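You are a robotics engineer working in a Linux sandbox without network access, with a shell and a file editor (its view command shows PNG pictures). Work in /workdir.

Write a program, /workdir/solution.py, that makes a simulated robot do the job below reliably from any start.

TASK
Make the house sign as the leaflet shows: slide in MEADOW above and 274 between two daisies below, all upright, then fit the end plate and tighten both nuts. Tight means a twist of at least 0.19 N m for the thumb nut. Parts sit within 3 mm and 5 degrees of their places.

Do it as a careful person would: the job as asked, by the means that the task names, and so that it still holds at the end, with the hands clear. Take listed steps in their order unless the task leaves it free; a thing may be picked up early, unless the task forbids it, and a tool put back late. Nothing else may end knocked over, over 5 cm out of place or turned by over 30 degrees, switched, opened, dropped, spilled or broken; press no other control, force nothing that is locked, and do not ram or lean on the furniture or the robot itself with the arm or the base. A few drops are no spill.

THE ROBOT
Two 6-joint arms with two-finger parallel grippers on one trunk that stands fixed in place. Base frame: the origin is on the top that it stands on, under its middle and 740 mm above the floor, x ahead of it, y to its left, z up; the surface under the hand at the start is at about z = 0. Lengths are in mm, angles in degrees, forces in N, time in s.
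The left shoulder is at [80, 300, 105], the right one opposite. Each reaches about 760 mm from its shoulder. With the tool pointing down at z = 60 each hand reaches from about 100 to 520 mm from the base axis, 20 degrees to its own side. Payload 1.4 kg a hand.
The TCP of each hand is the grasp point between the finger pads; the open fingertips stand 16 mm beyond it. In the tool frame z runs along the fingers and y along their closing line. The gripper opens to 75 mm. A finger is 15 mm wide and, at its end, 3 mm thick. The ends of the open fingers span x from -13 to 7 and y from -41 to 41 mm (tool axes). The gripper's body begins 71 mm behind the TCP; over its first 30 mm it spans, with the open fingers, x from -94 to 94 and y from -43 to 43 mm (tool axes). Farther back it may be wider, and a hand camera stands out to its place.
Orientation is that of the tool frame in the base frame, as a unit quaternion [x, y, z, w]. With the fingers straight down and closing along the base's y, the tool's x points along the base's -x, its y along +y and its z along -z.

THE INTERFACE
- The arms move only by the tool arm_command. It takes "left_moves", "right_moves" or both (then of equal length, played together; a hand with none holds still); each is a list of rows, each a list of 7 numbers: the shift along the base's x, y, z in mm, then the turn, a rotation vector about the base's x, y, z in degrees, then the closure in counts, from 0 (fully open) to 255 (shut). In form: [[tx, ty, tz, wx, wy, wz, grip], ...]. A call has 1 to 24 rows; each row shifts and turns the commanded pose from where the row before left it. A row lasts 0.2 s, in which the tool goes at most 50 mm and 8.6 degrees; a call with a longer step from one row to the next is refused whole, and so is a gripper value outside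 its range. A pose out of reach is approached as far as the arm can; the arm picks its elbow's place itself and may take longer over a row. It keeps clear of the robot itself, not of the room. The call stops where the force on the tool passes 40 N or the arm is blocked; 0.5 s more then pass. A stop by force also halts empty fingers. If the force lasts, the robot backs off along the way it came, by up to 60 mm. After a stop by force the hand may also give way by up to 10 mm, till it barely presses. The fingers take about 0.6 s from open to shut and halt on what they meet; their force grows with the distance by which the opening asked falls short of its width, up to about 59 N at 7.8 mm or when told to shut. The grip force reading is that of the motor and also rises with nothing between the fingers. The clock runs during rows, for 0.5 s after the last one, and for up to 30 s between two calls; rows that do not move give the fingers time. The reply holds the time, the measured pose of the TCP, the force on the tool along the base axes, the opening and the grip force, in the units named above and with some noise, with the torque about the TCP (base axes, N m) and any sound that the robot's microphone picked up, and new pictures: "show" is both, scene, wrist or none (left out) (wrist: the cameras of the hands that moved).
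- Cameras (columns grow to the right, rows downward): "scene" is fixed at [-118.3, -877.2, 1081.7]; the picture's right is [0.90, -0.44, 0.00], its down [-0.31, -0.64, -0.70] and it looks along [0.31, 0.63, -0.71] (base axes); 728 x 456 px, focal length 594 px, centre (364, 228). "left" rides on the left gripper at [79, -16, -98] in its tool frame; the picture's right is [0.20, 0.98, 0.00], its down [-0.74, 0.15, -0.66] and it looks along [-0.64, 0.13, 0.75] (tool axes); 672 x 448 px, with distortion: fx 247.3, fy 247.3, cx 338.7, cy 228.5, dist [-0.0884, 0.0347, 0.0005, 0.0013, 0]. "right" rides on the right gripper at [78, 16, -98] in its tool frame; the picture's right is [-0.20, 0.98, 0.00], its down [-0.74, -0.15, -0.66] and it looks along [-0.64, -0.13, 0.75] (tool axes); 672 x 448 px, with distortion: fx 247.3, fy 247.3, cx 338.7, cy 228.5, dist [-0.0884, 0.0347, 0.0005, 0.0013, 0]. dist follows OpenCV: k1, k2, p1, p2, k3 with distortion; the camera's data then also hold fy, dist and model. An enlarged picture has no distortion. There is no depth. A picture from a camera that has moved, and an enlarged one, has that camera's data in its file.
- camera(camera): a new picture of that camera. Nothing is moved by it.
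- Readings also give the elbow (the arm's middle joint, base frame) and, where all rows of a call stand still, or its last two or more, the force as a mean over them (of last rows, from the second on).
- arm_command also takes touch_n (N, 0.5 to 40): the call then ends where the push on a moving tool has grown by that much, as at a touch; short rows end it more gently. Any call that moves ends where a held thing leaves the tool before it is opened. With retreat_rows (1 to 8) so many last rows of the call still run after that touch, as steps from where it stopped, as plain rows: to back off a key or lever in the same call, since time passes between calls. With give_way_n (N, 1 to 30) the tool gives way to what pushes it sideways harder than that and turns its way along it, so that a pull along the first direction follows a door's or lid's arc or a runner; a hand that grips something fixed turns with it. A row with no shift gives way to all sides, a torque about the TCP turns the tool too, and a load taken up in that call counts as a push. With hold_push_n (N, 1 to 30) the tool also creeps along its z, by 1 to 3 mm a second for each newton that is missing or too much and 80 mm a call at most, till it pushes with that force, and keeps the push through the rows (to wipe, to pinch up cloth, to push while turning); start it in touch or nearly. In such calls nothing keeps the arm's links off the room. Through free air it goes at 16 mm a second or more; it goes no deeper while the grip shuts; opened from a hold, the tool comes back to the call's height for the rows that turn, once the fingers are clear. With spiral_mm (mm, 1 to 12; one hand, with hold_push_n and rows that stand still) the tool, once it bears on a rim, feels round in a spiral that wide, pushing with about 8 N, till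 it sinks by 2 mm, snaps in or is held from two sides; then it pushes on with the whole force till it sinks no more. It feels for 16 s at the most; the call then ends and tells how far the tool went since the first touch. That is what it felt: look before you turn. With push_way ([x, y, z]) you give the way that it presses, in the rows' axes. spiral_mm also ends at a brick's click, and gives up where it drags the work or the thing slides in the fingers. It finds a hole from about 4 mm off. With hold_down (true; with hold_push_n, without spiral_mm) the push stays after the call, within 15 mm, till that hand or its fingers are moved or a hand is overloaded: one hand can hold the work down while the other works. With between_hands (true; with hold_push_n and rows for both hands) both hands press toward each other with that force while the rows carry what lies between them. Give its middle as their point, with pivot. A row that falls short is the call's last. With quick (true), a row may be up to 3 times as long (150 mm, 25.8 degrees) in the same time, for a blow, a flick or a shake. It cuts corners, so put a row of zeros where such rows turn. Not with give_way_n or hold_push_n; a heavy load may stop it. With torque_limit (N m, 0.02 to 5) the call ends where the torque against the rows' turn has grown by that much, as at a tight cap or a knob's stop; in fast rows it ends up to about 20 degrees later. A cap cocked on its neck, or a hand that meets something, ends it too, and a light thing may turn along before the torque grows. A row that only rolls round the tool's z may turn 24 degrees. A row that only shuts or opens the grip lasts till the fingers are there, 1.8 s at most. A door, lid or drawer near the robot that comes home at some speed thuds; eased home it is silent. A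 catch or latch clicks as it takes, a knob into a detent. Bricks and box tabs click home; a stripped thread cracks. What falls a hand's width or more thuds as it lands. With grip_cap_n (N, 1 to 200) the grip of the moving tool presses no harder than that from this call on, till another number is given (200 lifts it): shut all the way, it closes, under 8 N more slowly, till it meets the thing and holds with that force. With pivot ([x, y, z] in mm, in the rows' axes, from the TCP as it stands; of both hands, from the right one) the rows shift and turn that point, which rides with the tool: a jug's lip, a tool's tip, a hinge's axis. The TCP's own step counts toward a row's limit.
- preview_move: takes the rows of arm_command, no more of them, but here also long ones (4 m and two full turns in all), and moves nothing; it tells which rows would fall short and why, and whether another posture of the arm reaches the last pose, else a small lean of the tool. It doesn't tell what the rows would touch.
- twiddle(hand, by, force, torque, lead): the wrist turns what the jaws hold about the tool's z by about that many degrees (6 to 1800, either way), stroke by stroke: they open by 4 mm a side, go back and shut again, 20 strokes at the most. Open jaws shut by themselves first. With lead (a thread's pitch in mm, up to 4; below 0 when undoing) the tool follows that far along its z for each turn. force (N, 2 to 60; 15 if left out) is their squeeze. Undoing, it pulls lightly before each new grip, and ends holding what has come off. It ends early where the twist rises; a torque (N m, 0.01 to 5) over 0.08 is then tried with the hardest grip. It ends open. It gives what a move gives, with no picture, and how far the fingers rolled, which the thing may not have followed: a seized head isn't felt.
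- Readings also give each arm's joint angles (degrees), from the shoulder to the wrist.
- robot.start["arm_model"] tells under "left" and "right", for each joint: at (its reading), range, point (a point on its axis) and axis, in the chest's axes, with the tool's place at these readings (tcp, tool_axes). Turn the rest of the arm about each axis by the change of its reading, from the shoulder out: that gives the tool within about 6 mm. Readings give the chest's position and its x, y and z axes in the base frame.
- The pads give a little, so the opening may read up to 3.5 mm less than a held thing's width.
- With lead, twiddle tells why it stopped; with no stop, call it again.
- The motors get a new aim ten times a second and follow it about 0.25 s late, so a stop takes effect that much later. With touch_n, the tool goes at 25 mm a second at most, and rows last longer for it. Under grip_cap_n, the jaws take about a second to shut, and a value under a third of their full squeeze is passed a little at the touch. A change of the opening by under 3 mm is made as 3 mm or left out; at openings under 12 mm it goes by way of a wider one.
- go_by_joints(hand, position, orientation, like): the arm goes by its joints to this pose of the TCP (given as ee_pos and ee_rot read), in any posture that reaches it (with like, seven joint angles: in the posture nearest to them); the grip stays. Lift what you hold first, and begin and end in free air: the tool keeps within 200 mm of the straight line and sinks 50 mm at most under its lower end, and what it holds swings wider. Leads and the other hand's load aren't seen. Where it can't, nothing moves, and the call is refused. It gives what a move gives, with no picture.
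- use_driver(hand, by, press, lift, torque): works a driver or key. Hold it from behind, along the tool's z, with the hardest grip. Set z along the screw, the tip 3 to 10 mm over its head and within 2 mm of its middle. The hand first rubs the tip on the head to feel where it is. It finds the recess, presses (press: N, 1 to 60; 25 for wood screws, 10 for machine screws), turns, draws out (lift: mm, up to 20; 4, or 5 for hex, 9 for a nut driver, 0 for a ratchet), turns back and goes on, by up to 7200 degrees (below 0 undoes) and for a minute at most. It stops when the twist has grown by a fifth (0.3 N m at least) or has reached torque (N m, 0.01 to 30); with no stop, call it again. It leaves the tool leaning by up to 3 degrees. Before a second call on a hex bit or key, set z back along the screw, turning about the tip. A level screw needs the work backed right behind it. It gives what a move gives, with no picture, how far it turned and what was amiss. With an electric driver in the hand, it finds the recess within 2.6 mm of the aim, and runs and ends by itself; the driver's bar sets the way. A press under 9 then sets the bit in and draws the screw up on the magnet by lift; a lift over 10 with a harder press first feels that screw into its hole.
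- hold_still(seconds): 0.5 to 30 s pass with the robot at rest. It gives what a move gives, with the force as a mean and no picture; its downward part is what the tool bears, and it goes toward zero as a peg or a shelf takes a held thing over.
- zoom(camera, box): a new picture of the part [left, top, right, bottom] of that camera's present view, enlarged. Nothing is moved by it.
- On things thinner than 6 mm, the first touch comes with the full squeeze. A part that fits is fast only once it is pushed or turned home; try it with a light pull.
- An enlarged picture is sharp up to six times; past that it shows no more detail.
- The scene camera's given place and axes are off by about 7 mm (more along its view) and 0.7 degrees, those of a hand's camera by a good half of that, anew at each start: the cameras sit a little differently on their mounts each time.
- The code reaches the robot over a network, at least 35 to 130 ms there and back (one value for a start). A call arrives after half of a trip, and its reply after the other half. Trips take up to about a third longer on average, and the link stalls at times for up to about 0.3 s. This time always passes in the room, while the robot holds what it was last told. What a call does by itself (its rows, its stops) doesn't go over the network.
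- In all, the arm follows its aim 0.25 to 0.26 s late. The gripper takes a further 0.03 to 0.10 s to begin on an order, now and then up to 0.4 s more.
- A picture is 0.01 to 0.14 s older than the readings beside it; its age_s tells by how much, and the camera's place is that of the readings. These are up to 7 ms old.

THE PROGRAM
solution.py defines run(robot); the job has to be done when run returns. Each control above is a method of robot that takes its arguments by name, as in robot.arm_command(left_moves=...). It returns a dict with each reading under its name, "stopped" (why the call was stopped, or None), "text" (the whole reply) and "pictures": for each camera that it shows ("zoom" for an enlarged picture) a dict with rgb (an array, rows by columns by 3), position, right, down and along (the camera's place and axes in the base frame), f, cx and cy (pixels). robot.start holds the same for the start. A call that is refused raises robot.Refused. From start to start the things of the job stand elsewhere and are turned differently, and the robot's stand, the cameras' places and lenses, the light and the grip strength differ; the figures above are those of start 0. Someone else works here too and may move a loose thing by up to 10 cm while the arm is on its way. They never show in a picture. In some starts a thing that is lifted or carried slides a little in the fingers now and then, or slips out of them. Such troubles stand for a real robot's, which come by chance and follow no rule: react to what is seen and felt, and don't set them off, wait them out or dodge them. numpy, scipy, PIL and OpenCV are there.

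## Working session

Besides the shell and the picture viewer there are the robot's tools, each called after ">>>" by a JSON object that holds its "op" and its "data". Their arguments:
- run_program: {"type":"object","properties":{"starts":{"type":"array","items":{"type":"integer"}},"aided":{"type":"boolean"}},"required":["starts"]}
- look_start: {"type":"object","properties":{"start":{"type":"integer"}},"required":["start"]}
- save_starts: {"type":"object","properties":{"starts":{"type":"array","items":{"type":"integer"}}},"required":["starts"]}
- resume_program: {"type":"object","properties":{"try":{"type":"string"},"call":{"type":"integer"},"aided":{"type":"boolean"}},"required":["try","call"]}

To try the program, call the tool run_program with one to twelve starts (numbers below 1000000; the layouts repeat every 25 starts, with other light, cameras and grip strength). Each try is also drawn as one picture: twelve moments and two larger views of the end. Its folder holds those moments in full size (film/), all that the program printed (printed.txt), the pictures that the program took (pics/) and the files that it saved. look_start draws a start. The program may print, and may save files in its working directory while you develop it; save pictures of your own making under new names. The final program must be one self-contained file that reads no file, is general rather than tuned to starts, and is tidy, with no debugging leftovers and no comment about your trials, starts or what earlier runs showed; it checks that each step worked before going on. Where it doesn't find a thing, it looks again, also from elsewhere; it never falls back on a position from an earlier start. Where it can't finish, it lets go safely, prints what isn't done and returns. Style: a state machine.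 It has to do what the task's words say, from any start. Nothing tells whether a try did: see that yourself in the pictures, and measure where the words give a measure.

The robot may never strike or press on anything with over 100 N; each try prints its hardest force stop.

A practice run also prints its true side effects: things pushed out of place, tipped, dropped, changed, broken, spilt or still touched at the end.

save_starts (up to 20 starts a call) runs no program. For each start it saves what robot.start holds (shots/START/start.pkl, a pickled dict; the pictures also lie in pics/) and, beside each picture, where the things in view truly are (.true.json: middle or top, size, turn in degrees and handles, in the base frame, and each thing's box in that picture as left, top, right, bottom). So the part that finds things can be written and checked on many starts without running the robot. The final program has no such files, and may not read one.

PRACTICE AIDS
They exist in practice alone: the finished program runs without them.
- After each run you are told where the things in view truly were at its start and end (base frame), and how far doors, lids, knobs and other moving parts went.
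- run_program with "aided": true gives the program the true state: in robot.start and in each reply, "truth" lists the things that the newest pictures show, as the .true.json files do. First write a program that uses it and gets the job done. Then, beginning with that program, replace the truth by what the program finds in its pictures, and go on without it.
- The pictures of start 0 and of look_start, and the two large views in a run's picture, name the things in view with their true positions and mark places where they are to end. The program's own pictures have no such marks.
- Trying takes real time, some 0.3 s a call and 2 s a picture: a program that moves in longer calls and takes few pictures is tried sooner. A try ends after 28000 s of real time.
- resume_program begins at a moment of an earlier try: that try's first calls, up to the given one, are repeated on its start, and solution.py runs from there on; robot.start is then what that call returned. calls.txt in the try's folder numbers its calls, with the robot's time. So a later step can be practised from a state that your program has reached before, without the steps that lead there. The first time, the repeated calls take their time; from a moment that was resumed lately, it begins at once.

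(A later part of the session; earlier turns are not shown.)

```bash
cd /workdir; cat src/a_math.py src/b_arm.py
```

```text
"""Assemble the house sign: MEADOW above, daisy-2-7-4-daisy below, end plate, two thumb nuts.

Lengths are in mm and angles in degrees; poses are 4x4 matrices. A thing's own frame has its origin
in the middle of its underside and z upward. The job runs as a state machine (class Job).
"""
import itertools

import cv2
import numpy as np
from scipy.spatial.transform import Rotation

X, Y, Z = np.eye(3)


class Setback(Exception):
    """A step did not work; the state machine recovers and tries again."""


class Blocked(Setback):
    """An arm could not get to a pose."""


# ---------------------------------------------------------------- poses

def turn(axis, degrees):
    """Rotation about the x (0), y (1) or z (2) axis; takes arrays of angles."""
    angle = np.radians(degrees)
    T = np.tile(np.eye(4), np.shape(angle) + (1, 1))
    i, j = (axis + 1) % 3, (axis + 2) % 3
    T[..., i, i] = T[..., j, j] = np.cos(angle)
    T[..., j, i] = np.sin(angle)
    T[..., i, j] = -np.sin(angle)
    return T


def shift(x=0.0, y=0.0, z=0.0):
    offset = np.stack(np.broadcast_arrays(x, y, z), -1)
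    T = np.tile(np.eye(4), offset.shape[:-1] + (1, 1))
    T[..., :3, 3] = offset
    return T


def pose(R, position):
    T = np.eye(4)
    T[:3, :3], T[:3, 3] = R, position
    return T


def flat(x, y, yaw, z=0.0):
    return shift(x, y, z) @ turn(2, yaw)


def inv(T):
    return np.linalg.inv(T)


def apply(T, points):
    """Transform points (n, 3) by a pose or by a stack of poses."""
    points = np.asarray(points, float)
    origin = T[..., :3, 3] if T.ndim == 2 else T[..., None, :3, 3]
    return points @ np.swapaxes(T[..., :3, :3], -1, -2) + origin


def twist(x):
    return pose(Rotation.from_rotvec(x[3:], degrees=True).as_matrix(), x[:3])


def untwist(T):
    return np.r_[T[:3, 3], Rotation.from_matrix(T[:3, :3]).as_rotvec(degrees=True)]


def yaw_of(T):
    return np.degrees(np.arctan2(T[..., 1, 0], T[..., 0, 0]))


def tilt_of(T):
    return np.degrees(np.arccos(np.clip(T[..., 2, 2], -1, 1)))


def levelled(T):
    return flat(T[0, 3], T[1, 3], yaw_of(T), T[2, 3])


def wrap(degrees, period=360):
    return (degrees + period / 2) % period - period / 2


def length(v):
    return np.linalg.norm(v, axis=-1)


def apart(A, B):
    """Distance in plan between two poses."""
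    return length(A[..., :2, 3] - B[..., :2, 3])


def grid(*axes):
    return np.array(list(itertools.product(*axes)), float)


# ---------------------------------------------------------------- arms

# Joints: azimuth, shoulder, elbow, wrist pitch, wrist yaw, roll.
JOINT_AXES = (2, 1, 1, 1, 0, 2)
JOINT_OFFSETS = ((20, 0, 0), (0, 0, 264), (-60, 0, 245), (0, 0, 74.1), (0, 0, 0))
TCP_OFFSET = np.array([44, 0, 166.2])
JOINT_LOW = np.array([-125, -80, 26, -86, -80, -116.0])
JOINT_HIGH = np.array([125, 112, 172, 86.5, 80, 116.0])
JOINT_MIDDLE = np.array([0, 25, 80, 70, 0, 0.0])
LINK_MASSES = ((1, (0, 0, 132), 1.4), (2, (-55, 0, 125), 1.0), (3, (0, 0, 50), 0.45),
               (4, (0, 0, 10), 0.4), (5, (10, 0, 70), 0.8))
FRICTION = np.array([0.17, 0.35, 0.42, 0.27, 0.2, 0.2])
OPEN, TIP = 75.0, 16.0


class Arm:
    """One arm: its kinematics, what is learnt about its errors, and its moves.

    Joint vectors q are always as the motors read them. `error` holds, for each joint, a zero
    offset, a gain and a flex under gravity, and then small twists of the tool and of the foot.
    """

    ERROR_MEAN = np.r_[[0] * 6, [0] * 6, 0, 0, 0, 1.0, 0.3, 0.3, [0] * 6, 0, 0, 0, 0, -0.7, 0]
    ERROR_SPREAD = np.r_[0.6, 1.2, 1.5, 2.5, 2, 2.5, 0.4, 1.2, 1, 1.5, 1.5, 0.3, 0.01, 0.3, 0.5, 1, 1, 0.5,
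                         1.2, 1.2, 1.2, 0.3, 0.3, 0.3, 12, 3, 2, 0.3, 0.5, 0.01]

    def __init__(self, robot, name):
        self.robot, self.name = robot, name
        model = robot.start["arm_model"][name]
        self.side = 1 if name == "left" else -1
        self.axis_sign = np.sign(model["axis"][0][2])
        self.base = np.round(np.add(robot.start["chest position"], [*model["point"][0][:2], 0]))
        self.error = self.ERROR_MEAN.copy()
        self.mount = nominal_mount(self.side)
        self.drag = np.c_[np.zeros(6), FRICTION, np.zeros((6, 2))]
        self.drag_cov = np.tile(np.diag([0.35, 0.09, 0.08, 0.02]) ** 2, (6, 1, 1))
        self.closure = 0
        self.read(robot.start)
        self.command, self.in_step = self.chain(self.q)[-1], False

    # -- kinematics

    def chain(self, q):
        """Poses of the six links and of the TCP."""
        links = [shift(*self.base) @ turn(2, q[..., 0])]
        for j, offset in enumerate(JOINT_OFFSETS, 1):
            links.append(links[-1] @ shift(*offset) @ turn(JOINT_AXES[j], q[..., j]))
        return links + [links[-1] @ shift(*TCP_OFFSET)]

    def angles(self, T):
        """Joint angles of the ideal arm for TCP poses; NaN where they are out of reach."""
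        wrist = T[..., :3, 3] - T[..., :3, :3] @ TCP_OFFSET - self.base
        azimuth = np.degrees(np.arctan2(wrist[..., 1], wrist[..., 0]))
        local = turn(2, -azimuth) @ T
        yaw = -np.degrees(np.arcsin(np.clip(local[..., 1, 2], -1, 1)))
        pitch = np.arctan2(local[..., 0, 2], local[..., 2, 2])
        out = length(wrist[..., :2]) - JOINT_OFFSETS[0][0] - JOINT_OFFSETS[3][2] * np.sin(pitch)
        up = wrist[..., 2] - JOINT_OFFSETS[3][2] * np.cos(pitch)
        upper, fore = length(np.array(JOINT_OFFSETS[1:3]))
        cosine = (out ** 2 + up ** 2 - upper ** 2 - fore ** 2) / (2 * upper * fore)
        bend = np.arccos(np.where(np.abs(cosine) <= 1, cosine, np.nan))
        shoulder = np.degrees(np.arctan2(out, up) - np.arctan2(fore * np.sin(bend), upper + fore * cosine))
        elbow = np.degrees(bend + np.arctan2(-JOINT_OFFSETS[2][0], JOINT_OFFSETS[2][2]))
        pitch = np.degrees(pitch)
        roll = yaw_of(turn(0, -yaw) @ turn(1, -pitch) @ local)
        return np.stack([azimuth, shoulder, elbow, wrap(pitch - shoulder - elbow), yaw, roll], -1)

    def gravity(self, q):
        """Torque of gravity on each joint, N m."""
        links, torque = self.chain(q), np.zeros(np.shape(q))
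        for link, centre, mass in LINK_MASSES:
            point = links[link][..., :3, :3] @ centre + links[link][..., :3, 3]
            for j in range(1, link + 1):
                axis, lever = links[j][..., :3, JOINT_AXES[j]], point - links[j][..., :3, 3]
                torque[..., j] += (axis[..., 1] * lever[..., 0] - axis[..., 0] * lever[..., 1]) * mass * 9.81e-3
        return torque

    def error_terms(self, q):
        return np.stack([np.ones(np.shape(q)), np.radians(q - JOINT_MIDDLE), self.gravity(q)], -2)

    def deviation(self, q):
        return (self.error_terms(q) * self.error[:18].reshape(3, 6)).sum(-2)

    def footing(self):
        return shift(*self.base) @ twist(self.error[24:]) @ shift(*-self.base)

    def tool(self, q=None):
        """True pose of the TCP."""
        q = self.q if q is None else q
        return self.footing() @ self.chain(q + self.deviation(q))[-1] @ twist(self.error[18:24])

    def solve(self, T):
        """Joint readings at which the TCP truly has the pose T; NaN beyond the joints' limits."""
        ideal = self.angles(inv(self.footing()) @ T @ inv(twist(self.error[18:24])))
        q = ideal - self.deviation(ideal - self.deviation(ideal))
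        return np.where(((q >= JOINT_LOW) & (q <= JOINT_HIGH)).all(-1, keepdims=True), q, np.nan)

    # -- readings

    def read(self, reply):
        """Take the joint angles from a reply, refined by the finer reading of the TCP's place."""
        r, s = reply[self.name + "_joint angles"], self.axis_sign
        q = np.array([s * r[0], r[1], r[3], r[4], s * (r[5] - 90), s * r[6]])
        places = self.chain(q + np.r_[np.zeros((1, 6)), 0.01 * np.eye(6)])[-1][:, :3, 3]
        J = (places[1:] - places[0]).T / 0.01
        self.q = q + J.T @ np.linalg.solve(J @ J.T + 3 * np.eye(3), reply[self.name + "_ee_pos"] - places[0])
        self.gap = reply[self.name + "_finger_gap"]
        self.reply = reply

    # -- joint friction: how far the command has to lead a joint

    def drag_terms(self, q, heading):
        torque = self.gravity(q)
        return np.stack([np.ones(np.shape(q)), heading, torque, heading * np.abs(torque)], -1)

    def lead(self, q, heading):
        return (self.drag_terms(q, heading) * self.drag).sum(-1)

    def learn_drag(self, before, heading):
        """Kalman update from a free move that began at `before` and ended along `heading`."""
        travel = self.q - before
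        terms, lag = self.drag_terms(self.q, heading), self.angles(self.command) - self.q
        self.drag_cov[:, 0, 0] += 0.025 ** 2 + (0.0012 * length(travel)) ** 2
        self.drag_cov[:, 1, 1] += 0.008 ** 2
        for j in np.flatnonzero(np.abs(heading) == 1):
            surprise = lag[j] - terms[j] @ self.drag[j]
            if travel[j] * heading[j] > 0.04 or surprise * heading[j] > 0:
                spread = self.drag_cov[j] @ terms[j]
                gain = spread / (terms[j] @ spread + 0.14 ** 2)
                self.drag[j] += gain * np.clip(surprise, -0.6, 0.6)
                self.drag_cov[j] -= np.outer(gain, spread)

    # -- moves

    def rows(self, aims):
        """Rows that lead the commanded pose through joint aims, and the pose each one ends in."""
        rows, ends, T = [], [], self.command
        for a, b in zip([self.angles(T), *aims], aims):
            step = untwist(inv(self.chain(a)[-1]) @ self.chain(b)[-1])
            count = int(max(length(step[:3]) / 46, length(step[3:]) / 8.1)) + 1
            for goal in self.chain(np.linspace(a, b, count + 1)[1:])[-1]:
                move = np.round(goal[:3, 3] - T[:3, 3], 1)
                spin = np.round(Rotation.from_matrix(goal[:3, :3] @ T[:3, :3].T).as_rotvec(degrees=True), 1)
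                T = pose(Rotation.from_rotvec(spin, degrees=True).as_matrix() @ T[:3, :3], T[:3, 3] + move)
                rows.append([*move.tolist(), *spin.tolist(), self.closure])
                ends.append(T)
        return rows, ends

    def call(self, rows, **options):
        self.read(self.robot.arm_command(**{self.name + "_moves": rows}, **options))
        if self.reply["stopped"] or "short" in self.reply["text"]:
            self.lose_step()
            raise Blocked(f"the {self.name} arm stopped: {self.reply['stopped'] or 'a move fell short'}")

    def lose_step(self):
        """The commanded pose is no longer known exactly."""
        self.command, self.in_step = self.chain(self.q + self.lead(self.q, np.zeros(6)))[-1], False

    def regain_step(self):
        """In free air, set the commanded pose anew where it is."""
        if not self.in_step:
            position = np.round(self.command[:3, 3], 1)
            orientation = np.round(Rotation.from_matrix(self.command[:3, :3]).as_quat(), 4)
            self.read(self.robot.go_by_joints(hand=self.name, position=position.tolist(),
                                              orientation=orientation.tolist()))
            self.command, self.in_step = pose(Rotation.from_quat(orientation).as_matrix(), position), True

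    def follow(self, path, free=True, **options):
        """Move through joint readings, leading each joint by its friction."""
        before = self.q
        steps = np.diff([before, *path], axis=0)
        headings = np.clip(steps * len(path) / 0.15, -1, 1)
        aims = np.clip(path + self.lead(path, headings), JOINT_LOW - 1, JOINT_HIGH + 1)
        rows, ends = self.rows(aims)
        for first in range(0, len(rows), 24):
            self.call(rows[first:first + 24], **options)
            self.command = ends[first:first + 24][-1]
        if free and self.in_step:
            self.learn_drag(before, headings[-1] * (np.abs(headings[len(path) // 2:].mean(0)) == 1))

    def sweep(self, postures):
        """Joint-space path through postures, slowing toward its end."""
        path = [self.q]
        for goal in postures:
            trial = self.chain(np.linspace(path[-1], goal, 21))[-1]
            turns = Rotation.from_matrix(np.swapaxes(trial[:-1, :3, :3], 1, 2) @ trial[1:, :3, :3]).magnitude()
            pace = max(length(np.diff(trial[:, :3, 3], axis=0)).max() / 40, np.degrees(turns.max()) / 7.3)
            path += list(np.linspace(path[-1], goal, int(20 * pace) + 2)[1:])
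        return np.array(path[1:-1] + [path[-1] + share * (path[-2] - path[-1]) for share in (0.4, 0.12, 0)])

    def straight(self, goal, pace=12.0):
        """Joint readings along a straight line of the TCP, at most `pace` mm a row."""
        start = self.tool()
        way = untwist(inv(start) @ goal)
        count = max(int(max(length(way[:3]) / pace, length(way[3:]) / 5)) + 1, 3)
        path = self.solve(np.array([start @ twist(way * share) for share in np.arange(1, count + 1) / count]))
        if np.isnan(path[-1]).any():
            raise Blocked(f"a pose is beyond the {self.name} arm's reach")
        return path[~np.isnan(path[:, 0])]

    def miss(self, goal):
        """How far the TCP is from a pose: shift along the base's axes and angle."""
        T = self.tool()
        return T[:3, 3] - goal[:3, 3], length(untwist(inv(goal) @ T)[3:])

    def settle(self, goal, within=0.7, tries=5):
        """Go straight to a pose in free air, correcting until the readings agree."""
        for _ in range(tries):
            offset, angle = self.miss(goal)
            if length(offset) < within and angle < 0.5 * within:
                break
            self.follow(self.straight(goal))

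    def want_gap(self, gap):
        """The fingers go to this opening with the next rows."""
        self.closure = int(round(np.clip(255 * (1 - gap / OPEN), 0, 255)))

    def set_gap(self, gap, **options):
        self.want_gap(gap)
        self.call([[0, 0, 0, 0, 0, 0, self.closure]], **options)


def nominal_mount(side):
    """Pose of a hand camera (x right, y down, z along the view) in its tool frame."""
    return shift(78.7, -16.4 * side, -97.8) @ turn(2, 90 - 11.7 * side) @ turn(0, -41.03)


def upright(yaw, lean=0.0):
    """Tool pointing down, its camera toward -x at yaw 0, the fingers leaning away from the camera."""
    return turn(2, yaw) @ turn(1, 180 - np.asarray(lean))
```

```bash
cd /workdir; cat src/c_shapes.py src/d_view.py
```

```text
# ---------------------------------------------------------------- shapes

# In the sign frame's own axes x runs toward its open end and y toward the upper row.
TILE_LENGTH, TILE_THICK, BEVEL, BAND_Y, WAVE_Y = 55.0, 8.0, 0.25, 21.6, -19.5
FLOOR, RAIL_TOP, LIP_TOP, STUD_TOP = 14.4, 17.7, 25.9, 38.0
CHANNEL_END, CHANNEL_Y, BAY_X = 105.2, 33.2, 131.0
STUD_X, STUD_Y, STUD_RADIUS = 131.0, 67.4, 2.9
PLATE_THICK, NUT_RADIUS, NUT_BOSS, NUT_HEIGHT = 8.0, 12.25, 4.0, 13.0
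NEAR_SIDE, ANY_SIDE, FAR_SIDE = 1, 0, -1


def segment(a, b, outward, step=4.0):
    """Edge samples as rows of point, tangent and outward direction."""
    a, b = np.array(a, float), np.array(b, float)
    count = max(2, int(length(b - a) / step))
    points = a + (np.arange(count)[:, None] + 0.5) / count * (b - a)
    return np.c_[points, np.tile(np.r_[(b - a) / length(b - a), outward], (count, 1))]


def rectangle(x0, x1, y0, y1, z, step=4.0):
    """Edge samples that run counterclockwise."""
    sides = (((x1, y0 + 1), (x1, y1 - 1), X), ((x1 - 1, y1), (x0 + 1, y1), Y),
             ((x0, y1 - 1), (x0, y0 + 1), -X), ((x0 + 1, y0), (x1 - 1, y0), -Y))
    return np.vstack([segment((*a, z), (*b, z), outward, step) for a, b, outward in sides])


def circle(x, y, z, radius, count):
    spokes = turn(2, np.arange(count) * 360 / count)
    return np.c_[(x, y, z) + radius * spokes[:, :3, 0], spokes[:, :3, 1], spokes[:, :3, 0]]


def box(x0, x1, y0, y1, z0, z1):
    return [(x0, min(y0, y1), z0), (x1, max(y0, y1), z1)]


def corners(extent):
    return grid(*np.transpose(extent))


def hidden(eye, points, boxes):
    """Which points are hidden from the eye by one of the boxes."""
    ray = (eye - points)[:, None] + 1e-9
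    a, b = (boxes[:, 0] + 0.15 - points[:, None]) / ray, (boxes[:, 1] - 0.15 - points[:, None]) / ray
    enter, leave = np.minimum(a, b).max(2), np.maximum(a, b).min(2)
    return ((leave > np.maximum(enter, 0)) & (enter < 1)).any(1)


class Shape:
    """Solid boxes, and groups of edges: (samples, the side on which they show, radius of their rounding)."""

    def __init__(self, boxes, groups):
        self.boxes, self.groups = np.array(boxes, float), groups
        self.half = self.boxes[:, 1, :2].max(0)
        self.samples = np.vstack([group[0] for group in groups])
        self.sides, self.radii = np.repeat([group[1:] for group in groups], [len(group[0]) for group in groups], 0).T

    def edges(self, eye):
        """Edge samples that can be seen from a point of the shape's frame."""
        found, rounded = self.samples.copy(), self.radii > 0
        sight = (eye - found[:, :3]) / length(eye - found[:, :3])[:, None]
        shown = self.sides * (sight * found[:, 6:]).sum(1) >= 0.06 * np.abs(self.sides)
        grazed = np.cross(found[rounded, 3:6], sight[rounded])
        found[rounded, 6:] = grazed / length(grazed)[:, None]
        found[:, :3] += self.radii[:, None] * found[:, 6:]
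        found = found[shown]
        return found if len(self.boxes) == 1 else found[~hidden(eye, found[:, :3], self.boxes)]

    def outline(self, eye):
        """The visible edges that have the bare table beyond them."""
        found = self.edges(eye)
        beyond = found[:, :3] + found[:, 6:]
        ground = eye + (beyond - eye) * (eye[2] / (eye[2] - beyond[:, 2]))[:, None]
        return found[~hidden(eye, ground, self.boxes)]


def tile_shape(width):
    x, y = width / 2, TILE_LENGTH / 2
    face = rectangle(BEVEL - x, x - BEVEL, BEVEL - y, y - BEVEL, TILE_THICK, 1.5)
    band = segment((1 - x, BAND_Y, TILE_THICK), (x - 1, BAND_Y, TILE_THICK), Y, 2)
    return Shape([box(-x, x, -y, y, 0, TILE_THICK)], [(face, ANY_SIDE, 0), (band, ANY_SIDE, 0)])


def plate_shape():
    return Shape([box(-25, 25, -78, 78, 0, PLATE_THICK), box(-7, 7, -22, 22, 0, 20)],
                 [(rectangle(-25, 25, -78, 78, PLATE_THICK, 2.5), ANY_SIDE, 0),
                  (rectangle(-25, 25, -78, 78, 0, 2.5), NEAR_SIDE, 0),
                  *((circle(0, y, PLATE_THICK, 3.75, 12), ANY_SIDE, 0) for y in (-STUD_Y, STUD_Y))])


def nut_shape():
    r = NUT_RADIUS
    return Shape([box(-r, r, -r, r, 0, NUT_HEIGHT)],
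                 [(circle(0, 0, NUT_HEIGHT, r, 60), ANY_SIDE, 0), (circle(0, 0, NUT_BOSS, r, 40), NEAR_SIDE, 0),
                  (circle(0, 0, NUT_HEIGHT, 3.3, 20), ANY_SIDE, 0)])


def stud_shape(x, y, foot):
    """A stud from the height `foot` up to its chamfer."""
    low, high = (x, y, foot + 2), (x, y, STUD_TOP - 2)
    flanks = np.vstack([segment(low, high, X, 0.8), segment(high, low, X, 0.8)])
    return Shape([box(x - 1.7, x + 1.7, y - 1.7, y + 1.7, 0, STUD_TOP - 1.5)],
                 [(flanks, ANY_SIDE, STUD_RADIUS), (circle(x, y, STUD_TOP - 1.2, STUD_RADIUS, 24), FAR_SIDE, 0)])


def frame_shape(closed):
    """The slab with its fixed plate, lips and studs, and with either the low rails or the end plate."""
    boxes = [box(-158.5, 158.5, -78.5, 78.5, 1.5, FLOOR - 1.2), box(-156, -106, -78, 78, 0, LIP_TOP),
             box(-138, -124, -22, 22, 0, 38)]
    groups = [(rectangle(-156, 156, -76, 76, FLOOR - 4), FAR_SIDE, 4), (rectangle(-156, 156, -76, 76, 4, 5), NEAR_SIDE, 4),
              (rectangle(-156, -106, -78, 78, LIP_TOP), ANY_SIDE, 0)]
    for side, lip, rail in ((0, (-7.6, 7.6), (-5, 5)), (1, (58.6, 74.1), (61.4, 74.1)), (-1, (-74.1, -58.6), (-74.1, -61.4))):
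        top = rectangle(-106, CHANNEL_END, *lip, LIP_TOP, 3)
        outermost, end = top[:, 7] * side > 0, top[:, 6] > 0
        boxes += [box(-106, CHANNEL_END, *lip, 0, LIP_TOP), box(CHANNEL_END, 156, *rail, 0, RAIL_TOP - 1)]
        groups += [(top[~outermost & ~(end & closed)], ANY_SIDE, 0), (top[outermost], FAR_SIDE, 0)]
        if not closed:
            groups += [(rectangle(CHANNEL_END, 156.1, *rail, z, 2.5), shown, 0)
                       for z, shown in ((FLOOR, NEAR_SIDE), (RAIL_TOP - 0.9, FAR_SIDE))]
        if side:
            stud = stud_shape(STUD_X, side * STUD_Y, RAIL_TOP + closed * PLATE_THICK + 2)
            boxes += [*stud.boxes, box(-138, -124, side * 60, side * 75, 0, 31)]
            groups += stud.groups
    if closed:
        plate, place = plate_shape(), np.r_[STUD_X, 0, RAIL_TOP, [0] * 6]
        boxes += list(plate.boxes + place[:3])
        groups += [(samples + place, shown, 0) for samples, shown, _ in plate.groups[:2]]
    return Shape(boxes, groups)


def finger_hull(side, gap):
    """Corners of one finger in the tool frame."""
    sections = ((TIP, -3, 6.5, 3), (0, -13, 7, 5.5), (-20, -28, 7, 12), (-40, -42, 8, 20), (-60, -60, 10, 27))
    return np.array([(x, side * (gap / 2 + y), z) for z, back, front, thick in sections
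                     for x in (back, front) for y in (0, thick)], float)


# Painted strokes on each tile: a width, then the points of a line.
GLYPHS = {
    "M": ((1.8, -10, 16, -10, -13), (3.5, -8, 15, -0.5, -11), (1.8, -0.5, -11, 8, 16), (3.5, 9.5, 15, 9.5, -12)),
    "E": ((4.5, -5.5, 14, -5.5, -11), (2, -11, 15.5, 9, 15.5, 9, 11), (2, -5, 2, 6, 2), (2, -11, -12.5, 10, -12.5, 10, -7)),
    "A": ((2, -12, -13, -9, -13, 0, 16), (4.5, 0.5, 14, 9, -11.5), (2, -6, -3, 5, -3)),
    "D": ((4.5, -6.5, 14, -6.5, -11), (2, -11, 15.5, 3, 15.5), (4, 4, 14, 9, 9, 10.5, 1, 9, -7, 4, -11), (2, -11, -12.5, 3, -12.5)),
    "O": ((4, -7.5, 12, -10.5, 5, -10.5, -2, -7.5, -9), (4, 7.5, 12, 10.5, 5, 10.5, -2, 7.5, -9),
          (2, -7, 13, -3, 15.7, 3, 15.7, 7, 13), (2, -7, -10, -3, -12.7, 3, -12.7, 7, -10)),
    "W": ((3.5, -11, 15, -5, -12), (1.8, -5, -13, 0, 11), (3.5, 0.5, 10, 5.5, -12), (1.8, 5.5, -13, 11.5, 16)),
    "2": ((2, -6.5, 11, -4, 15.5, 2, 15.5), (3.7, 3, 14, 5.3, 10, 3.5, 3, -5.5, -10), (3.5, -6, -12, 7, -12)),
    "7": ((3.5, -6, 14.5, 7, 14.5), (3.2, 7.3, 13, -2.5, -12)),
    "4": ((4.5, 3.5, 14, 3.5, -11), (2, 2, 16, -8.5, -4), (3, -8, -4.5, 8, -4.5)),
    "5": ((3, -5, 14.5, 6, 14.5), (2, -6, 15, -6, 3), (3.7, -2, 3.3, 3, 2.5, 6, -2, 6, -7, 3.5, -11), (2, 3, -12, -1, -13, -7, -11.5)),
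    "daisy": ((25, 0, 1.7, 0, 1.7),),
}
WIDTHS = {label: 35.0 if label in "MEADOW" else 42.0 for label in GLYPHS}
SHAPES = {"frame": frame_shape(False), "closed frame": frame_shape(True), "plate": plate_shape(), "nut": nut_shape(),
          "stud": stud_shape(0, 0, RAIL_TOP + PLATE_THICK + 1),
          **{label: tile_shape(width) for label, width in WIDTHS.items()}}


# ---------------------------------------------------------------- pictures

WARMTH = np.array([0, 1, 0], np.float32)
BRIGHTNESS = np.array([1, 0, 0], np.float32)


class View:
    """One picture with its camera. `colour` holds log brightness, warmth (red over blue) and greenness."""

    def __init__(self, picture, eye):
        rgb = np.asarray(picture["rgb"], np.float32)
        self.focal = np.array([picture["f"], picture.get("fy", picture["f"])])
        self.centre = np.array([picture["cx"], picture["cy"]]) - 0.5
        self.distortion = np.array(picture.get("dist", [0] * 5), float)
        self.size = np.array(rgb.shape[1::-1])
        self.eye = eye
        log = np.log(rgb + 12)
        self.colour = np.dstack([log.mean(2), log[..., 0] - log[..., 2], log[..., 1] - log[..., ::2].mean(2)])
        self.plain = rgb / (1.7 * rgb.mean())
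        self.free = np.ones(rgb.shape[:2], np.uint8)
        self.blurs = {}

    @property
    def camera(self):
        return self.eye.camera()

    def scale(self, place):
        """Pixels a mm at a place in the camera's frame."""
        return self.focal[0] / length(place[:3, 3])

    def blurred(self, pixels):
        step = round(2.5 * np.log(max(pixels, 0.4)))
        if step not in self.blurs:
            self.blurs[step] = cv2.GaussianBlur(self.colour, (0, 0), np.exp(step / 2.5))
        return self.blurs[step]

    def pixels(self, points):
        """Pixels of points given in the camera's frame."""
        depth = np.maximum(points[..., 2], 1e-3)
        x, y = points[..., 0] / depth, points[..., 1] / depth
        r = np.minimum(x * x + y * y, 4)
        k1, k2, p1, p2, k3 = self.distortion
        gain = 1 + r * (k1 + r * (k2 + r * k3))
        return np.stack([x * gain + 2 * p1 * x * y + p2 * (r + 2 * x * x),
                         y * gain + p1 * (r + 2 * y * y) + 2 * p2 * x * y], -1) * self.focal + self.centre

    @staticmethod
    def sample(image, uv, method=cv2.INTER_LINEAR, border=cv2.BORDER_REPLICATE):
        places = np.clip(uv, -10, 4000).astype(np.float32).reshape(uv.shape[0], -1, 2)
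        return cv2.remap(image, places, None, method, borderMode=border).reshape(uv.shape[:-1] + image.shape[2:])

    def shows(self, uv):
        return self.sample(self.free, uv, cv2.INTER_NEAREST, cv2.BORDER_CONSTANT) > 0

    def hide(self, points):
        """Mask the hull of points given in the camera's frame."""
        points = points[points[:, 2] > 5]
        if len(points) > 2:
            hull = cv2.convexHull(np.clip(self.pixels(points), -9000, 9000).astype(np.int32))
            cv2.fillConvexPoly(self.free, hull, 0)

    def plan(self, in_camera, xs, ys):
        """Colours on a grid in the plane z = 0 of a frame (rows along x), and where they are seen."""
        points = in_camera[:3, 3] + xs[:, None, None] * in_camera[:3, 0] + ys[None, :, None] * in_camera[:3, 1]
        uv = self.pixels(points)
        coarse = self.focal[0] * (xs[1] - xs[0]) / max(np.median(length(points)), 50)
        return self.sample(self.blurred(0.4 * coarse), uv), self.shows(uv) & (points[..., 2] > 10)

    def edge_normals(self, in_camera, edges):
        points = apply(in_camera, edges[:, :3])
        uv = self.pixels(points)
        along, outward = (self.pixels(points + 0.2 * edges[:, k:k + 3] @ in_camera[:3, :3].T) - uv for k in (3, 6))
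        normals = along[:, ::-1] * (-1, 1) / (length(along)[:, None] + 1e-9)
        return uv, normals * np.where((outward * normals).sum(1) < 0, -1, 1)[:, None]

    def nearest_edges(self, uv, normals, reach, rising):
        """Offset and strength of the likeliest edge along each normal.

        `rising` names the colour that grows outward; with None any contrast counts."""
        steps = np.arange(-reach - 1.5, reach + 1.6, 0.5)
        across = np.array([-1.5, 0, 1.5])[:, None] * (normals[:, ::-1] * (-1, 1))[:, None, None]
        places = (uv[:, None] + steps[:, None] * normals[:, None])[:, :, None] + across
        profile = self.sample(self.plain if rising is None else self.colour, places).mean(2)
        slope = profile[:, 3:] - profile[:, :-3]
        slope = length(slope) if rising is None else slope @ rising
        seen = self.shows(places[:, :, 1])
        seen, steps = seen[:, 5:] & seen[:, :-5], steps[2:-3] + 0.25
        before, here, after = slope[:, :-2], slope[:, 1:-1], slope[:, 2:]
        merit = np.sqrt(np.maximum(here, 0)) * np.exp(-(steps / reach) ** 2) * ((here >= after) & (here > before) & seen)
        at = np.arange(len(uv)), merit.argmax(1)
        vertex = 0.25 * (after[at] - before[at]) / np.maximum(2 * here[at] - before[at] - after[at], 1e-6)
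        found = merit[at] > 0
        return np.where(found, steps[at[1]] + vertex, 0), np.where(found, here[at], 0)

    def fit(self, expected, stages, spread, start=None):
        """Pose of a shape in the camera's frame, from its edges.

        Each stage is (edges seen from a point, reach in pixels, rising colour); `spread` tells how far
        the pose may differ from the expected one along and about each of its own axes."""
        T, prior = expected if start is None else start, np.diag(1 / np.square(spread, dtype=float))
        for edges_from, reach, rising in stages:
            edges = edges_from(inv(T)[:3, 3])
            uv, normals = self.edge_normals(T, edges) if len(edges) else (np.zeros((1, 2)) - 9, None)
            seen = self.shows(uv[:, None])[:, 0]
            if seen.sum() < 15:
                return Fit(self.eye, T)
            edges, uv, normals = edges[seen], uv[seen], normals[seen]
            offsets, strength = self.nearest_edges(uv, normals, reach, rising)
            goals = uv + offsets[:, None] * normals
            for scale in np.maximum(reach / np.array([1, 2, 4, 4]), 0.5):
                points = apply(T, edges[:, :3])
                uv = self.pixels(points)
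                errors = ((goals - uv) * normals).sum(1)
                slopes = np.stack([((self.pixels(points + 0.1 * T[:3, k]) - uv) * normals).sum(1) * 10
                                   for k in range(3)], 1)
                J = np.c_[slopes, np.radians(np.cross(edges[:, :3], slopes))]
                weights = np.clip((strength - 0.02) / 0.08, 0, 1) / (2 * scale * (1 + (errors / scale) ** 2)) ** 2
                information = J.T @ (J * weights[:, None])
                pull = J.T @ (weights * errors) - prior @ untwist(inv(expected) @ T)
                T = T @ twist(np.linalg.solve(information + prior, pull))
        good = (np.abs(errors) < 1 + 0.2 * self.focal[0] / T[2, 3]) & (strength > 0.04)
        Fit.latest = edges, errors, good  # dev
        return Fit(self.eye, T, information, good.mean(), good.sum())


class Fit:
    """A measured pose in a camera's frame, with the share and number of edge samples that bear it out."""

    def __init__(self, eye, in_camera, information=None, share=0.0, count=0):
        self.eye, self.in_camera, self.information = eye, in_camera, information
        self.share, self.count, self.label = share, count, None
        self.detail = Fit.latest if count else None  # dev

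    @property
    def pose(self):
        return self.eye.camera() @ self.in_camera

    def named(self, label, sound):
        self.label = label
        return self if sound else None
```

```bash
cd /workdir; cat src/e_find.py
```

```text
# ---------------------------------------------------------------- finding things in a picture

BLUE, YELLOW, RED = (-0.75, -1.1), (-0.3, 1.2), (-0.55, 1.1)
FINGER_OUTLINES = {
    -1: ([(6.6, 3.4, 12.4), (6.6, 4.5, 6.1), (6.6, 5.9, -1.5), (6.6, 7.2, -10.1), (6.6, 11.4, -21.1), (6.6, 17, -34.3)],
         [(5, 0.7, 16.1), (0.2, 1, 17.7), (-8.2, 1.8, 22.2), (-12.7, 1.8, 18.4), (-19, 2, 13), (-28, 2.4, 5.3)],
         [(6.4, 2.9, 14.4), (6.4, 2, 14.8)]),
    1: ([(6.6, 1.7, 13.2), (6.6, 2.7, 7.8), (6.6, 3.9, 1.2), (6.6, 5, -6.6), (6.6, 7.8, -16.1), (6.6, 13, -27.9)],
        [(5, -1, 14.6), (0.2, -0.8, 15.4), (-8.2, 1.1, 18.8), (-12.7, 1.4, 14.6), (-19, 1.6, 8.8), (-28, 2.5, 0.6)],
        [(6.5, -0.1, 14.4), (6.4, 1.2, 14.8)])}


def painted_face(label):
    """Brightness and warmth of a tile's face, at 2 cells a mm about its middle (rows along x)."""
    face = np.zeros((161, 161, 2), np.float32)
    face[:, round(80 + 2 * BAND_Y):], face[:, :round(80 + 2 * WAVE_Y)] = YELLOW, BLUE
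    for width, *points in GLYPHS.get(label, ()):
        cells = np.round(80 + 2 * np.reshape(points, (-1, 2))[:, ::-1]).astype(np.int32)
        cv2.polylines(face, [cells], False, RED if label == "daisy" else BLUE, round(2 * width - 1))
    if label == "daisy":
        cv2.circle(face, (83, 80), 8, YELLOW, -1)
    return cv2.GaussianBlur(face, (0, 0), 2)


def unit(patches):
    """Patches (..., samples, channels) as zero-mean unit vectors, for correlation."""
    centred = (patches - patches.mean(-2, keepdims=True)).reshape(patches.shape[:-2] + (-1,))
    return centred / (length(centred)[..., None] + 1e-6)


FACE_POINTS = grid(np.arange(-15, 15.1, 1.5), np.arange(-25.5, 25.6, 1.5), [TILE_THICK])
ON_GLYPH = np.abs(FACE_POINTS[:, 1] - 1.5) < 17
FACES = np.array([painted_face(label)[tuple((80 + 2 * FACE_POINTS[:, :2]).astype(int).T)] for label in GLYPHS])


class Plan:
    """Colours on a level grid (rows along x), and where they are seen."""

    def __init__(self, colour, seen, xs, ys):
        self.colour, self.seen, self.xs, self.ys = colour, seen, xs, ys
        self.cell = xs[1] - xs[0]
        self.layers = np.dstack([colour[..., 0] * seen, colour[..., 1] * seen, seen]).astype(np.float32)

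    def without(self, mask):
        return Plan(self.colour, self.seen & ~mask, self.xs, self.ys)

    def mean(self, pattern, reach, yaw):
        """Mean brightness and warmth, and the share that is seen, under a pattern of a thing's own x and y."""
        steps = self.cell * np.arange(-(reach // self.cell) - 1, reach // self.cell + 2)
        x, y = np.meshgrid(steps, steps, indexing="ij")
        cosine, sine = np.cos(np.radians(yaw)), np.sin(np.radians(yaw))
        kernel = pattern(cosine * x + sine * y, cosine * y - sine * x).astype(np.float32)
        bright, warm, count = cv2.split(cv2.filter2D(self.layers, -1, kernel, borderType=cv2.BORDER_CONSTANT))
        return bright / np.maximum(count, 0.5), warm / np.maximum(count, 0.5), count / kernel.sum()

    def peaks(self, scores, yaws, least, spacing, most):
        """Poses of the highest local maxima of scores (yaw, x, y)."""
        scores = np.array(scores, np.float32)
        best, size = scores.max(0), int(spacing / self.cell) * 2 + 1
        found = np.argwhere((best == cv2.dilate(best, np.ones((size, size)))) & (best > least))
        found = sorted(found, key=lambda cell: -best[tuple(cell)])[:most]
        return [flat(self.xs[i], self.ys[j], yaws[scores[:, i, j].argmax()]) for i, j in found]

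    def spot(self, label):
        """Likely places of a kind of thing."""
        return self.spot_tiles() if label in WIDTHS else self.spot_nuts() if label == "nut" else self.spot_slabs(label)

    def spot_tiles(self):
        """Tiles have a yellow band, a white middle and a blue wave."""
        scores = {}
        for yaw in range(0, 180, 15):
            top, middle, bottom = (self.mean(lambda x, y: (np.abs(x) < 16.5) & (np.abs(y - at) < half), 32, yaw)
                                   for at, half in ((24, 3.3), (0, 20), (-24, 3.3)))
            for heading, band, wave in ((yaw, top, bottom), (yaw + 180, bottom, top)):
                least = np.minimum.reduce([band[1] - middle[1] + 0.2, middle[1] - wave[1], 1.5 * (middle[0] - wave[0])])
                scores[heading] = (least + 0.15 * (band[1] - wave[1])) * (np.minimum(top[2], bottom[2]) > 0.5)
        return self.peaks(list(scores.values()), list(scores), 0.22, 12, 24)

    def spot_nuts(self):
        """Nuts are discs that are warmer in colour than all around them."""
        _, warm, share = self.mean(lambda x, y: np.hypot(x, y) < 10.5, 11, 0)
        around = [self.mean(lambda x, y: np.hypot(x - 22, y) < 5.5, 27, yaw)[1] for yaw in range(0, 360, 60)]
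        return self.peaks([(warm - np.sort(around, 0)[-2]) * (share > 0.7)], [0], 0.12, 14, 14)

    def spot_slabs(self, label):
        """The frame and the plate are rectangles that are colder in colour than their surroundings."""
        (a, b), yaws, scores = SHAPES[label].half, np.arange(0, 180, 5), []
        for yaw in yaws:
            def warmth(pattern):
                return self.mean(pattern, np.hypot(a, b) + 15, yaw)[1:]
            inside, share = warmth(lambda x, y: (np.abs(x) < a) & (np.abs(y) < b))
            sides = [warmth(lambda x, y: (np.abs(k * x - a - 8) < 6) & (np.abs(y) < b))[0] for k in (1, -1)]
            sides += [warmth(lambda x, y: (np.abs(k * y - b - 8) < 6) & (np.abs(x) < a))[0] for k in (1, -1)]
            scores.append((np.sort(sides, 0)[:3].mean(0) - inside) * (share > 0.6))
        return self.peaks(scores, yaws, 0.1, 30, 6)


def window(view, middle, reach, cell, height):
    """The plan at a height around a place, cut down to what the view shows of it; None if nothing."""
    xs, ys = (middle[k] + np.arange(-reach, reach + 0.1, cell) for k in range(2))
    colour, seen = view.plan(inv(view.camera) @ shift(z=height), xs, ys)
    seen &= np.hypot(xs[:, None] - view.camera[0, 3], ys - view.camera[1, 3]) < 2.4 * view.camera[2, 3]
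    if seen.sum() * cell ** 2 < 1000:
        return None
    rows, columns = (slice(k.min(), k.max() + 2) for k in np.nonzero(seen))
    return Plan(colour[rows, columns], seen[rows, columns], xs[rows], ys[columns])


def match_face(view, places, labels):
    """Correlation of the picture with tile faces at several places: of the whole, and of the glyph."""
    uv = view.pixels(apply(places, FACE_POINTS))
    patches = view.sample(view.blurred(0.7 * view.scale(places[0])), uv)[..., :2]
    seen = view.shows(uv).mean(0) > 0.7
    if seen.mean() < 0.5:
        return np.zeros((2, len(places), len(labels)))
    faces = FACES[[list(GLYPHS).index(label) for label in labels]]
    return np.array([unit(patches[:, part]) @ unit(faces[:, part]).T for part in (seen, seen & ON_GLYPH)])


def edge_stages(view, shape, place, *reaches):
    """Fitting stages that search so many mm, but two pixels at least."""
    return [(shape.edges, max(2.0, round(reach * view.scale(place))), None) for reach in reaches]


def fit_tile(view, place, spread):
    """The tile near a place in the camera's frame, with the label that its face shows."""
    labels, ray = list(GLYPHS), place[:3, 3] + TILE_THICK * place[:3, 2]
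    for step in (1, 0.4):
        nudges = step * grid((-3, 0, 3), (-3, 0, 3), (-7, 0, 7), (-0.06, 0, 0.06))
        places = shift(*(nudges[:, 3:] * ray).T) @ place @ flat(*nudges[:, :3].T)
        whole = match_face(view, places, labels)[0]
        at, which = np.unravel_index(whole.argmax(), whole.shape)
        place = places[at]
        if whole.max() < 0.5:
            return None
    fit = view.fit(place, edge_stages(view, SHAPES[labels[which]], place, 3, 2, 1, 1), spread)
    whole, glyph = match_face(view, fit.in_camera[None], labels)[:, 0]
    second, first = np.argsort(glyph)[-2:]
    sure = whole[first] > 0.7 and glyph[first] > max(0.6, glyph[second] + 0.1) and fit.share > 0.7
    return fit.named(labels[first], sure and WIDTHS[labels[first]] == WIDTHS[labels[which]])


def fit_nut(view, place, spread):
    """A nut: first its rim against all that is less warm, then all its edges."""
    def rim(eye):
        edges = SHAPES["nut"].edges(eye)
        far_side = ((eye - edges[:, :3]) * edges[:, 6:]).sum(1) < 0
        return edges[(length(edges[:, :2]) > 6) & (far_side | (edges[:, 2] == NUT_BOSS))]
    stages = [(rim, max(2.0, round(reach * view.scale(place))), -WARMTH) for reach in (6, 3, 2)]
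    return view.fit(place, stages + edge_stages(view, SHAPES["nut"], place, 1.2, 0.8), (*spread[:5], 0.01))


def fit_loose_nut(view, place, spread):
    fit = fit_nut(view, place, spread)
    rings = np.array([circle(0, 0, NUT_HEIGHT, radius, 12)[:, :3] for radius in (1.2, 7.5)])
    hole, top = np.median(view.sample(view.colour, view.pixels(apply(fit.in_camera, rings)))[..., 0], 1)
    return fit.named("nut", fit.share > 0.7 and fit.count > 50 and top - hole > 0.12)


def fit_stud(view, place):
    """The stud whose axis is near the z axis of a place; only its place in plan is free."""
    edges = SHAPES["stud"].edges
    stages = [(edges, max(2.0, round(reach * view.scale(place))), -WARMTH) for reach in (2.5, 1.5)]
    fit = view.fit(place, stages + [(edges, 2.0, None)], (2, 2, 0.01, 0.01, 0.01, 0.01))
    return fit.named("stud", fit.share > 0.7)


def fit_slab(view, label, place, spread):
    """The frame or the plate: first its outline against the wood, then all its edges."""
    shape, scale = SHAPES[label], view.scale(place)
    reaches = [round(reach * scale) for reach in 1.5 * spread[0] / np.array([1, 2, 4]) if reach > max(2, 2.5 / scale)]
    stages = [(shape.outline, reach, WARMTH) for reach in reaches] + edge_stages(view, shape, place, 2, 1, 0.7)
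    fit = view.fit(place, stages, spread)
    return fit.named(label, fit.share > 0.65 and fit.count > 110)


def fit_thing(view, label, T, spread):
    """The fit of a thing that is expected near the pose T; None if the view does not bear it out."""
    place = inv(view.camera) @ T
    if label in WIDTHS:
        return fit_tile(view, place, spread)
    return fit_loose_nut(view, place, spread) if label == "nut" else fit_slab(view, label, place, spread)


def fit_outline(view, label, place, spread):
    """The fit of a thing whose identity is known."""
    if label == "nut":
        return fit_nut(view, place, spread)
    return view.fit(place, edge_stages(view, SHAPES[label], place, 4, 2, 1, 0.7), spread)


def fit_held(view, label, hold, mount):
    """A thing between the fingers, which may have slid along their faces; None if it is not seen."""
    closing = np.abs(hold[:3, 1]) > 0.7
    spread = (3, 3, 3, 3, 3) if label == "nut" else np.r_[np.where(closing, 0.8, 5), np.where(closing, 6, 0.8)]
    best = Fit(None, None)
    for x, z, pitch in sorted(grid((0, -7, 7), (0, 6), (0, -12, 12, -24, 24)), key=length):
        slide = shift(x, 0, z + TIP - 4) @ turn(1, pitch) @ shift(z=4 - TIP)
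        fit = fit_outline(view, label, inv(mount) @ slide @ inv(hold), spread)
        best = max(best, fit, key=lambda fit: fit.share)
        if best.share > 0.87:
            break
    return best.named(label, best.share > 0.65)


def rear_edge(view, frame, y):
    """Where along a channel the white of its last tile ends; None if the view does not tell."""
    xs = np.arange(60, 160, 0.25)
    colour, seen = view.plan(inv(view.camera) @ frame @ shift(0, y, FLOOR + TILE_THICK), xs, np.arange(-17, 19.0))
    shown = seen.mean(1) > 0.4
    profile = (colour[..., 0] * seen).sum(1) / np.maximum(seen.sum(1), 1)
    fall = (profile[:-8] - profile[8:]) * (shown[:-8] & shown[8:])
    steep = np.flatnonzero(fall > max(0.15, 0.55 * fall.max()))
    if not len(steep) or shown[steep[-1]:].mean() < 0.6:
        return None
    last = steep[steep > steep[-1] - 12]
    return xs[last[fall[last].argmax()] + 4] + BEVEL


def find(view, label, middle, reach, spread, base=0.0):
    """Fits of the things of a kind that lie at the height `base` around a place."""
    top, cell = (9, 2.0) if label == "nut" else (8, 3.0)
    plan = window(view, middle, reach, cell, base + top)
    fits = [fit_thing(view, label, shift(z=base) @ place, spread) for place in (plan.spot(label) if plan else [])]
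    kept = []
    for fit in sorted(filter(None, fits), key=lambda fit: -fit.count):
        if all(length(fit.in_camera[:3, 3] - other.in_camera[:3, 3]) > 20 for other in kept):
            kept.append(fit)
    return kept


def find_mount(view, side):
    """Pose of a hand camera in its tool frame, from the outline of the open fingers; None if unclear."""
    edges = []
    for finger, lines in FINGER_OUTLINES.items():
        for line, outward, step in zip(lines, (finger * Y, -finger * Y, Z), (1.2, 1.2, 0.23)):
            points = (np.array(line) + OPEN / 2 * Y) * (1, finger, 1)
            edges += [segment(a, b, outward, step) for a, b in zip(points, points[1:])]
    edges, expected = np.vstack(edges) * np.tile((1, side, 1), 3), inv(nominal_mount(side))
    nudges = grid(range(-10, 11), range(-9, 10), range(-10, 11, 2)) @ expected[:3, :3]
    normals = 2 * view.edge_normals(expected, edges[::3])[1]
    uv = view.pixels(apply(expected, edges[::3, :3] + nudges[:, None]))
    brightness = cv2.GaussianBlur(view.colour[..., 0], (0, 0), 1)
    contrast = np.clip(view.sample(brightness, uv + normals) - view.sample(brightness, uv - normals), -0.3, 0.5)
    fit = view.fit(expected, [(lambda eye: edges, reach, BRIGHTNESS) for reach in (4, 3, 2, 2)],
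                   (10, 10, 10, 0.3, 0.3, 0.3), start=expected @ shift(*nudges[contrast.mean(1).argmax()]))
    return inv(fit.in_camera) if fit.share > 0.8 else None


def hide_hand(view, mount, gap):
    for side in (1, -1):
        hull = finger_hull(side, gap)
        view.hide(apply(inv(mount), (hull[:, None] + grid((-1.5, 1.5), (-2, 2), (1,))).reshape(-1, 3)))
    view.hide(apply(inv(mount), corners(box(-90, 14, -60, 60, -100, -58))))
```

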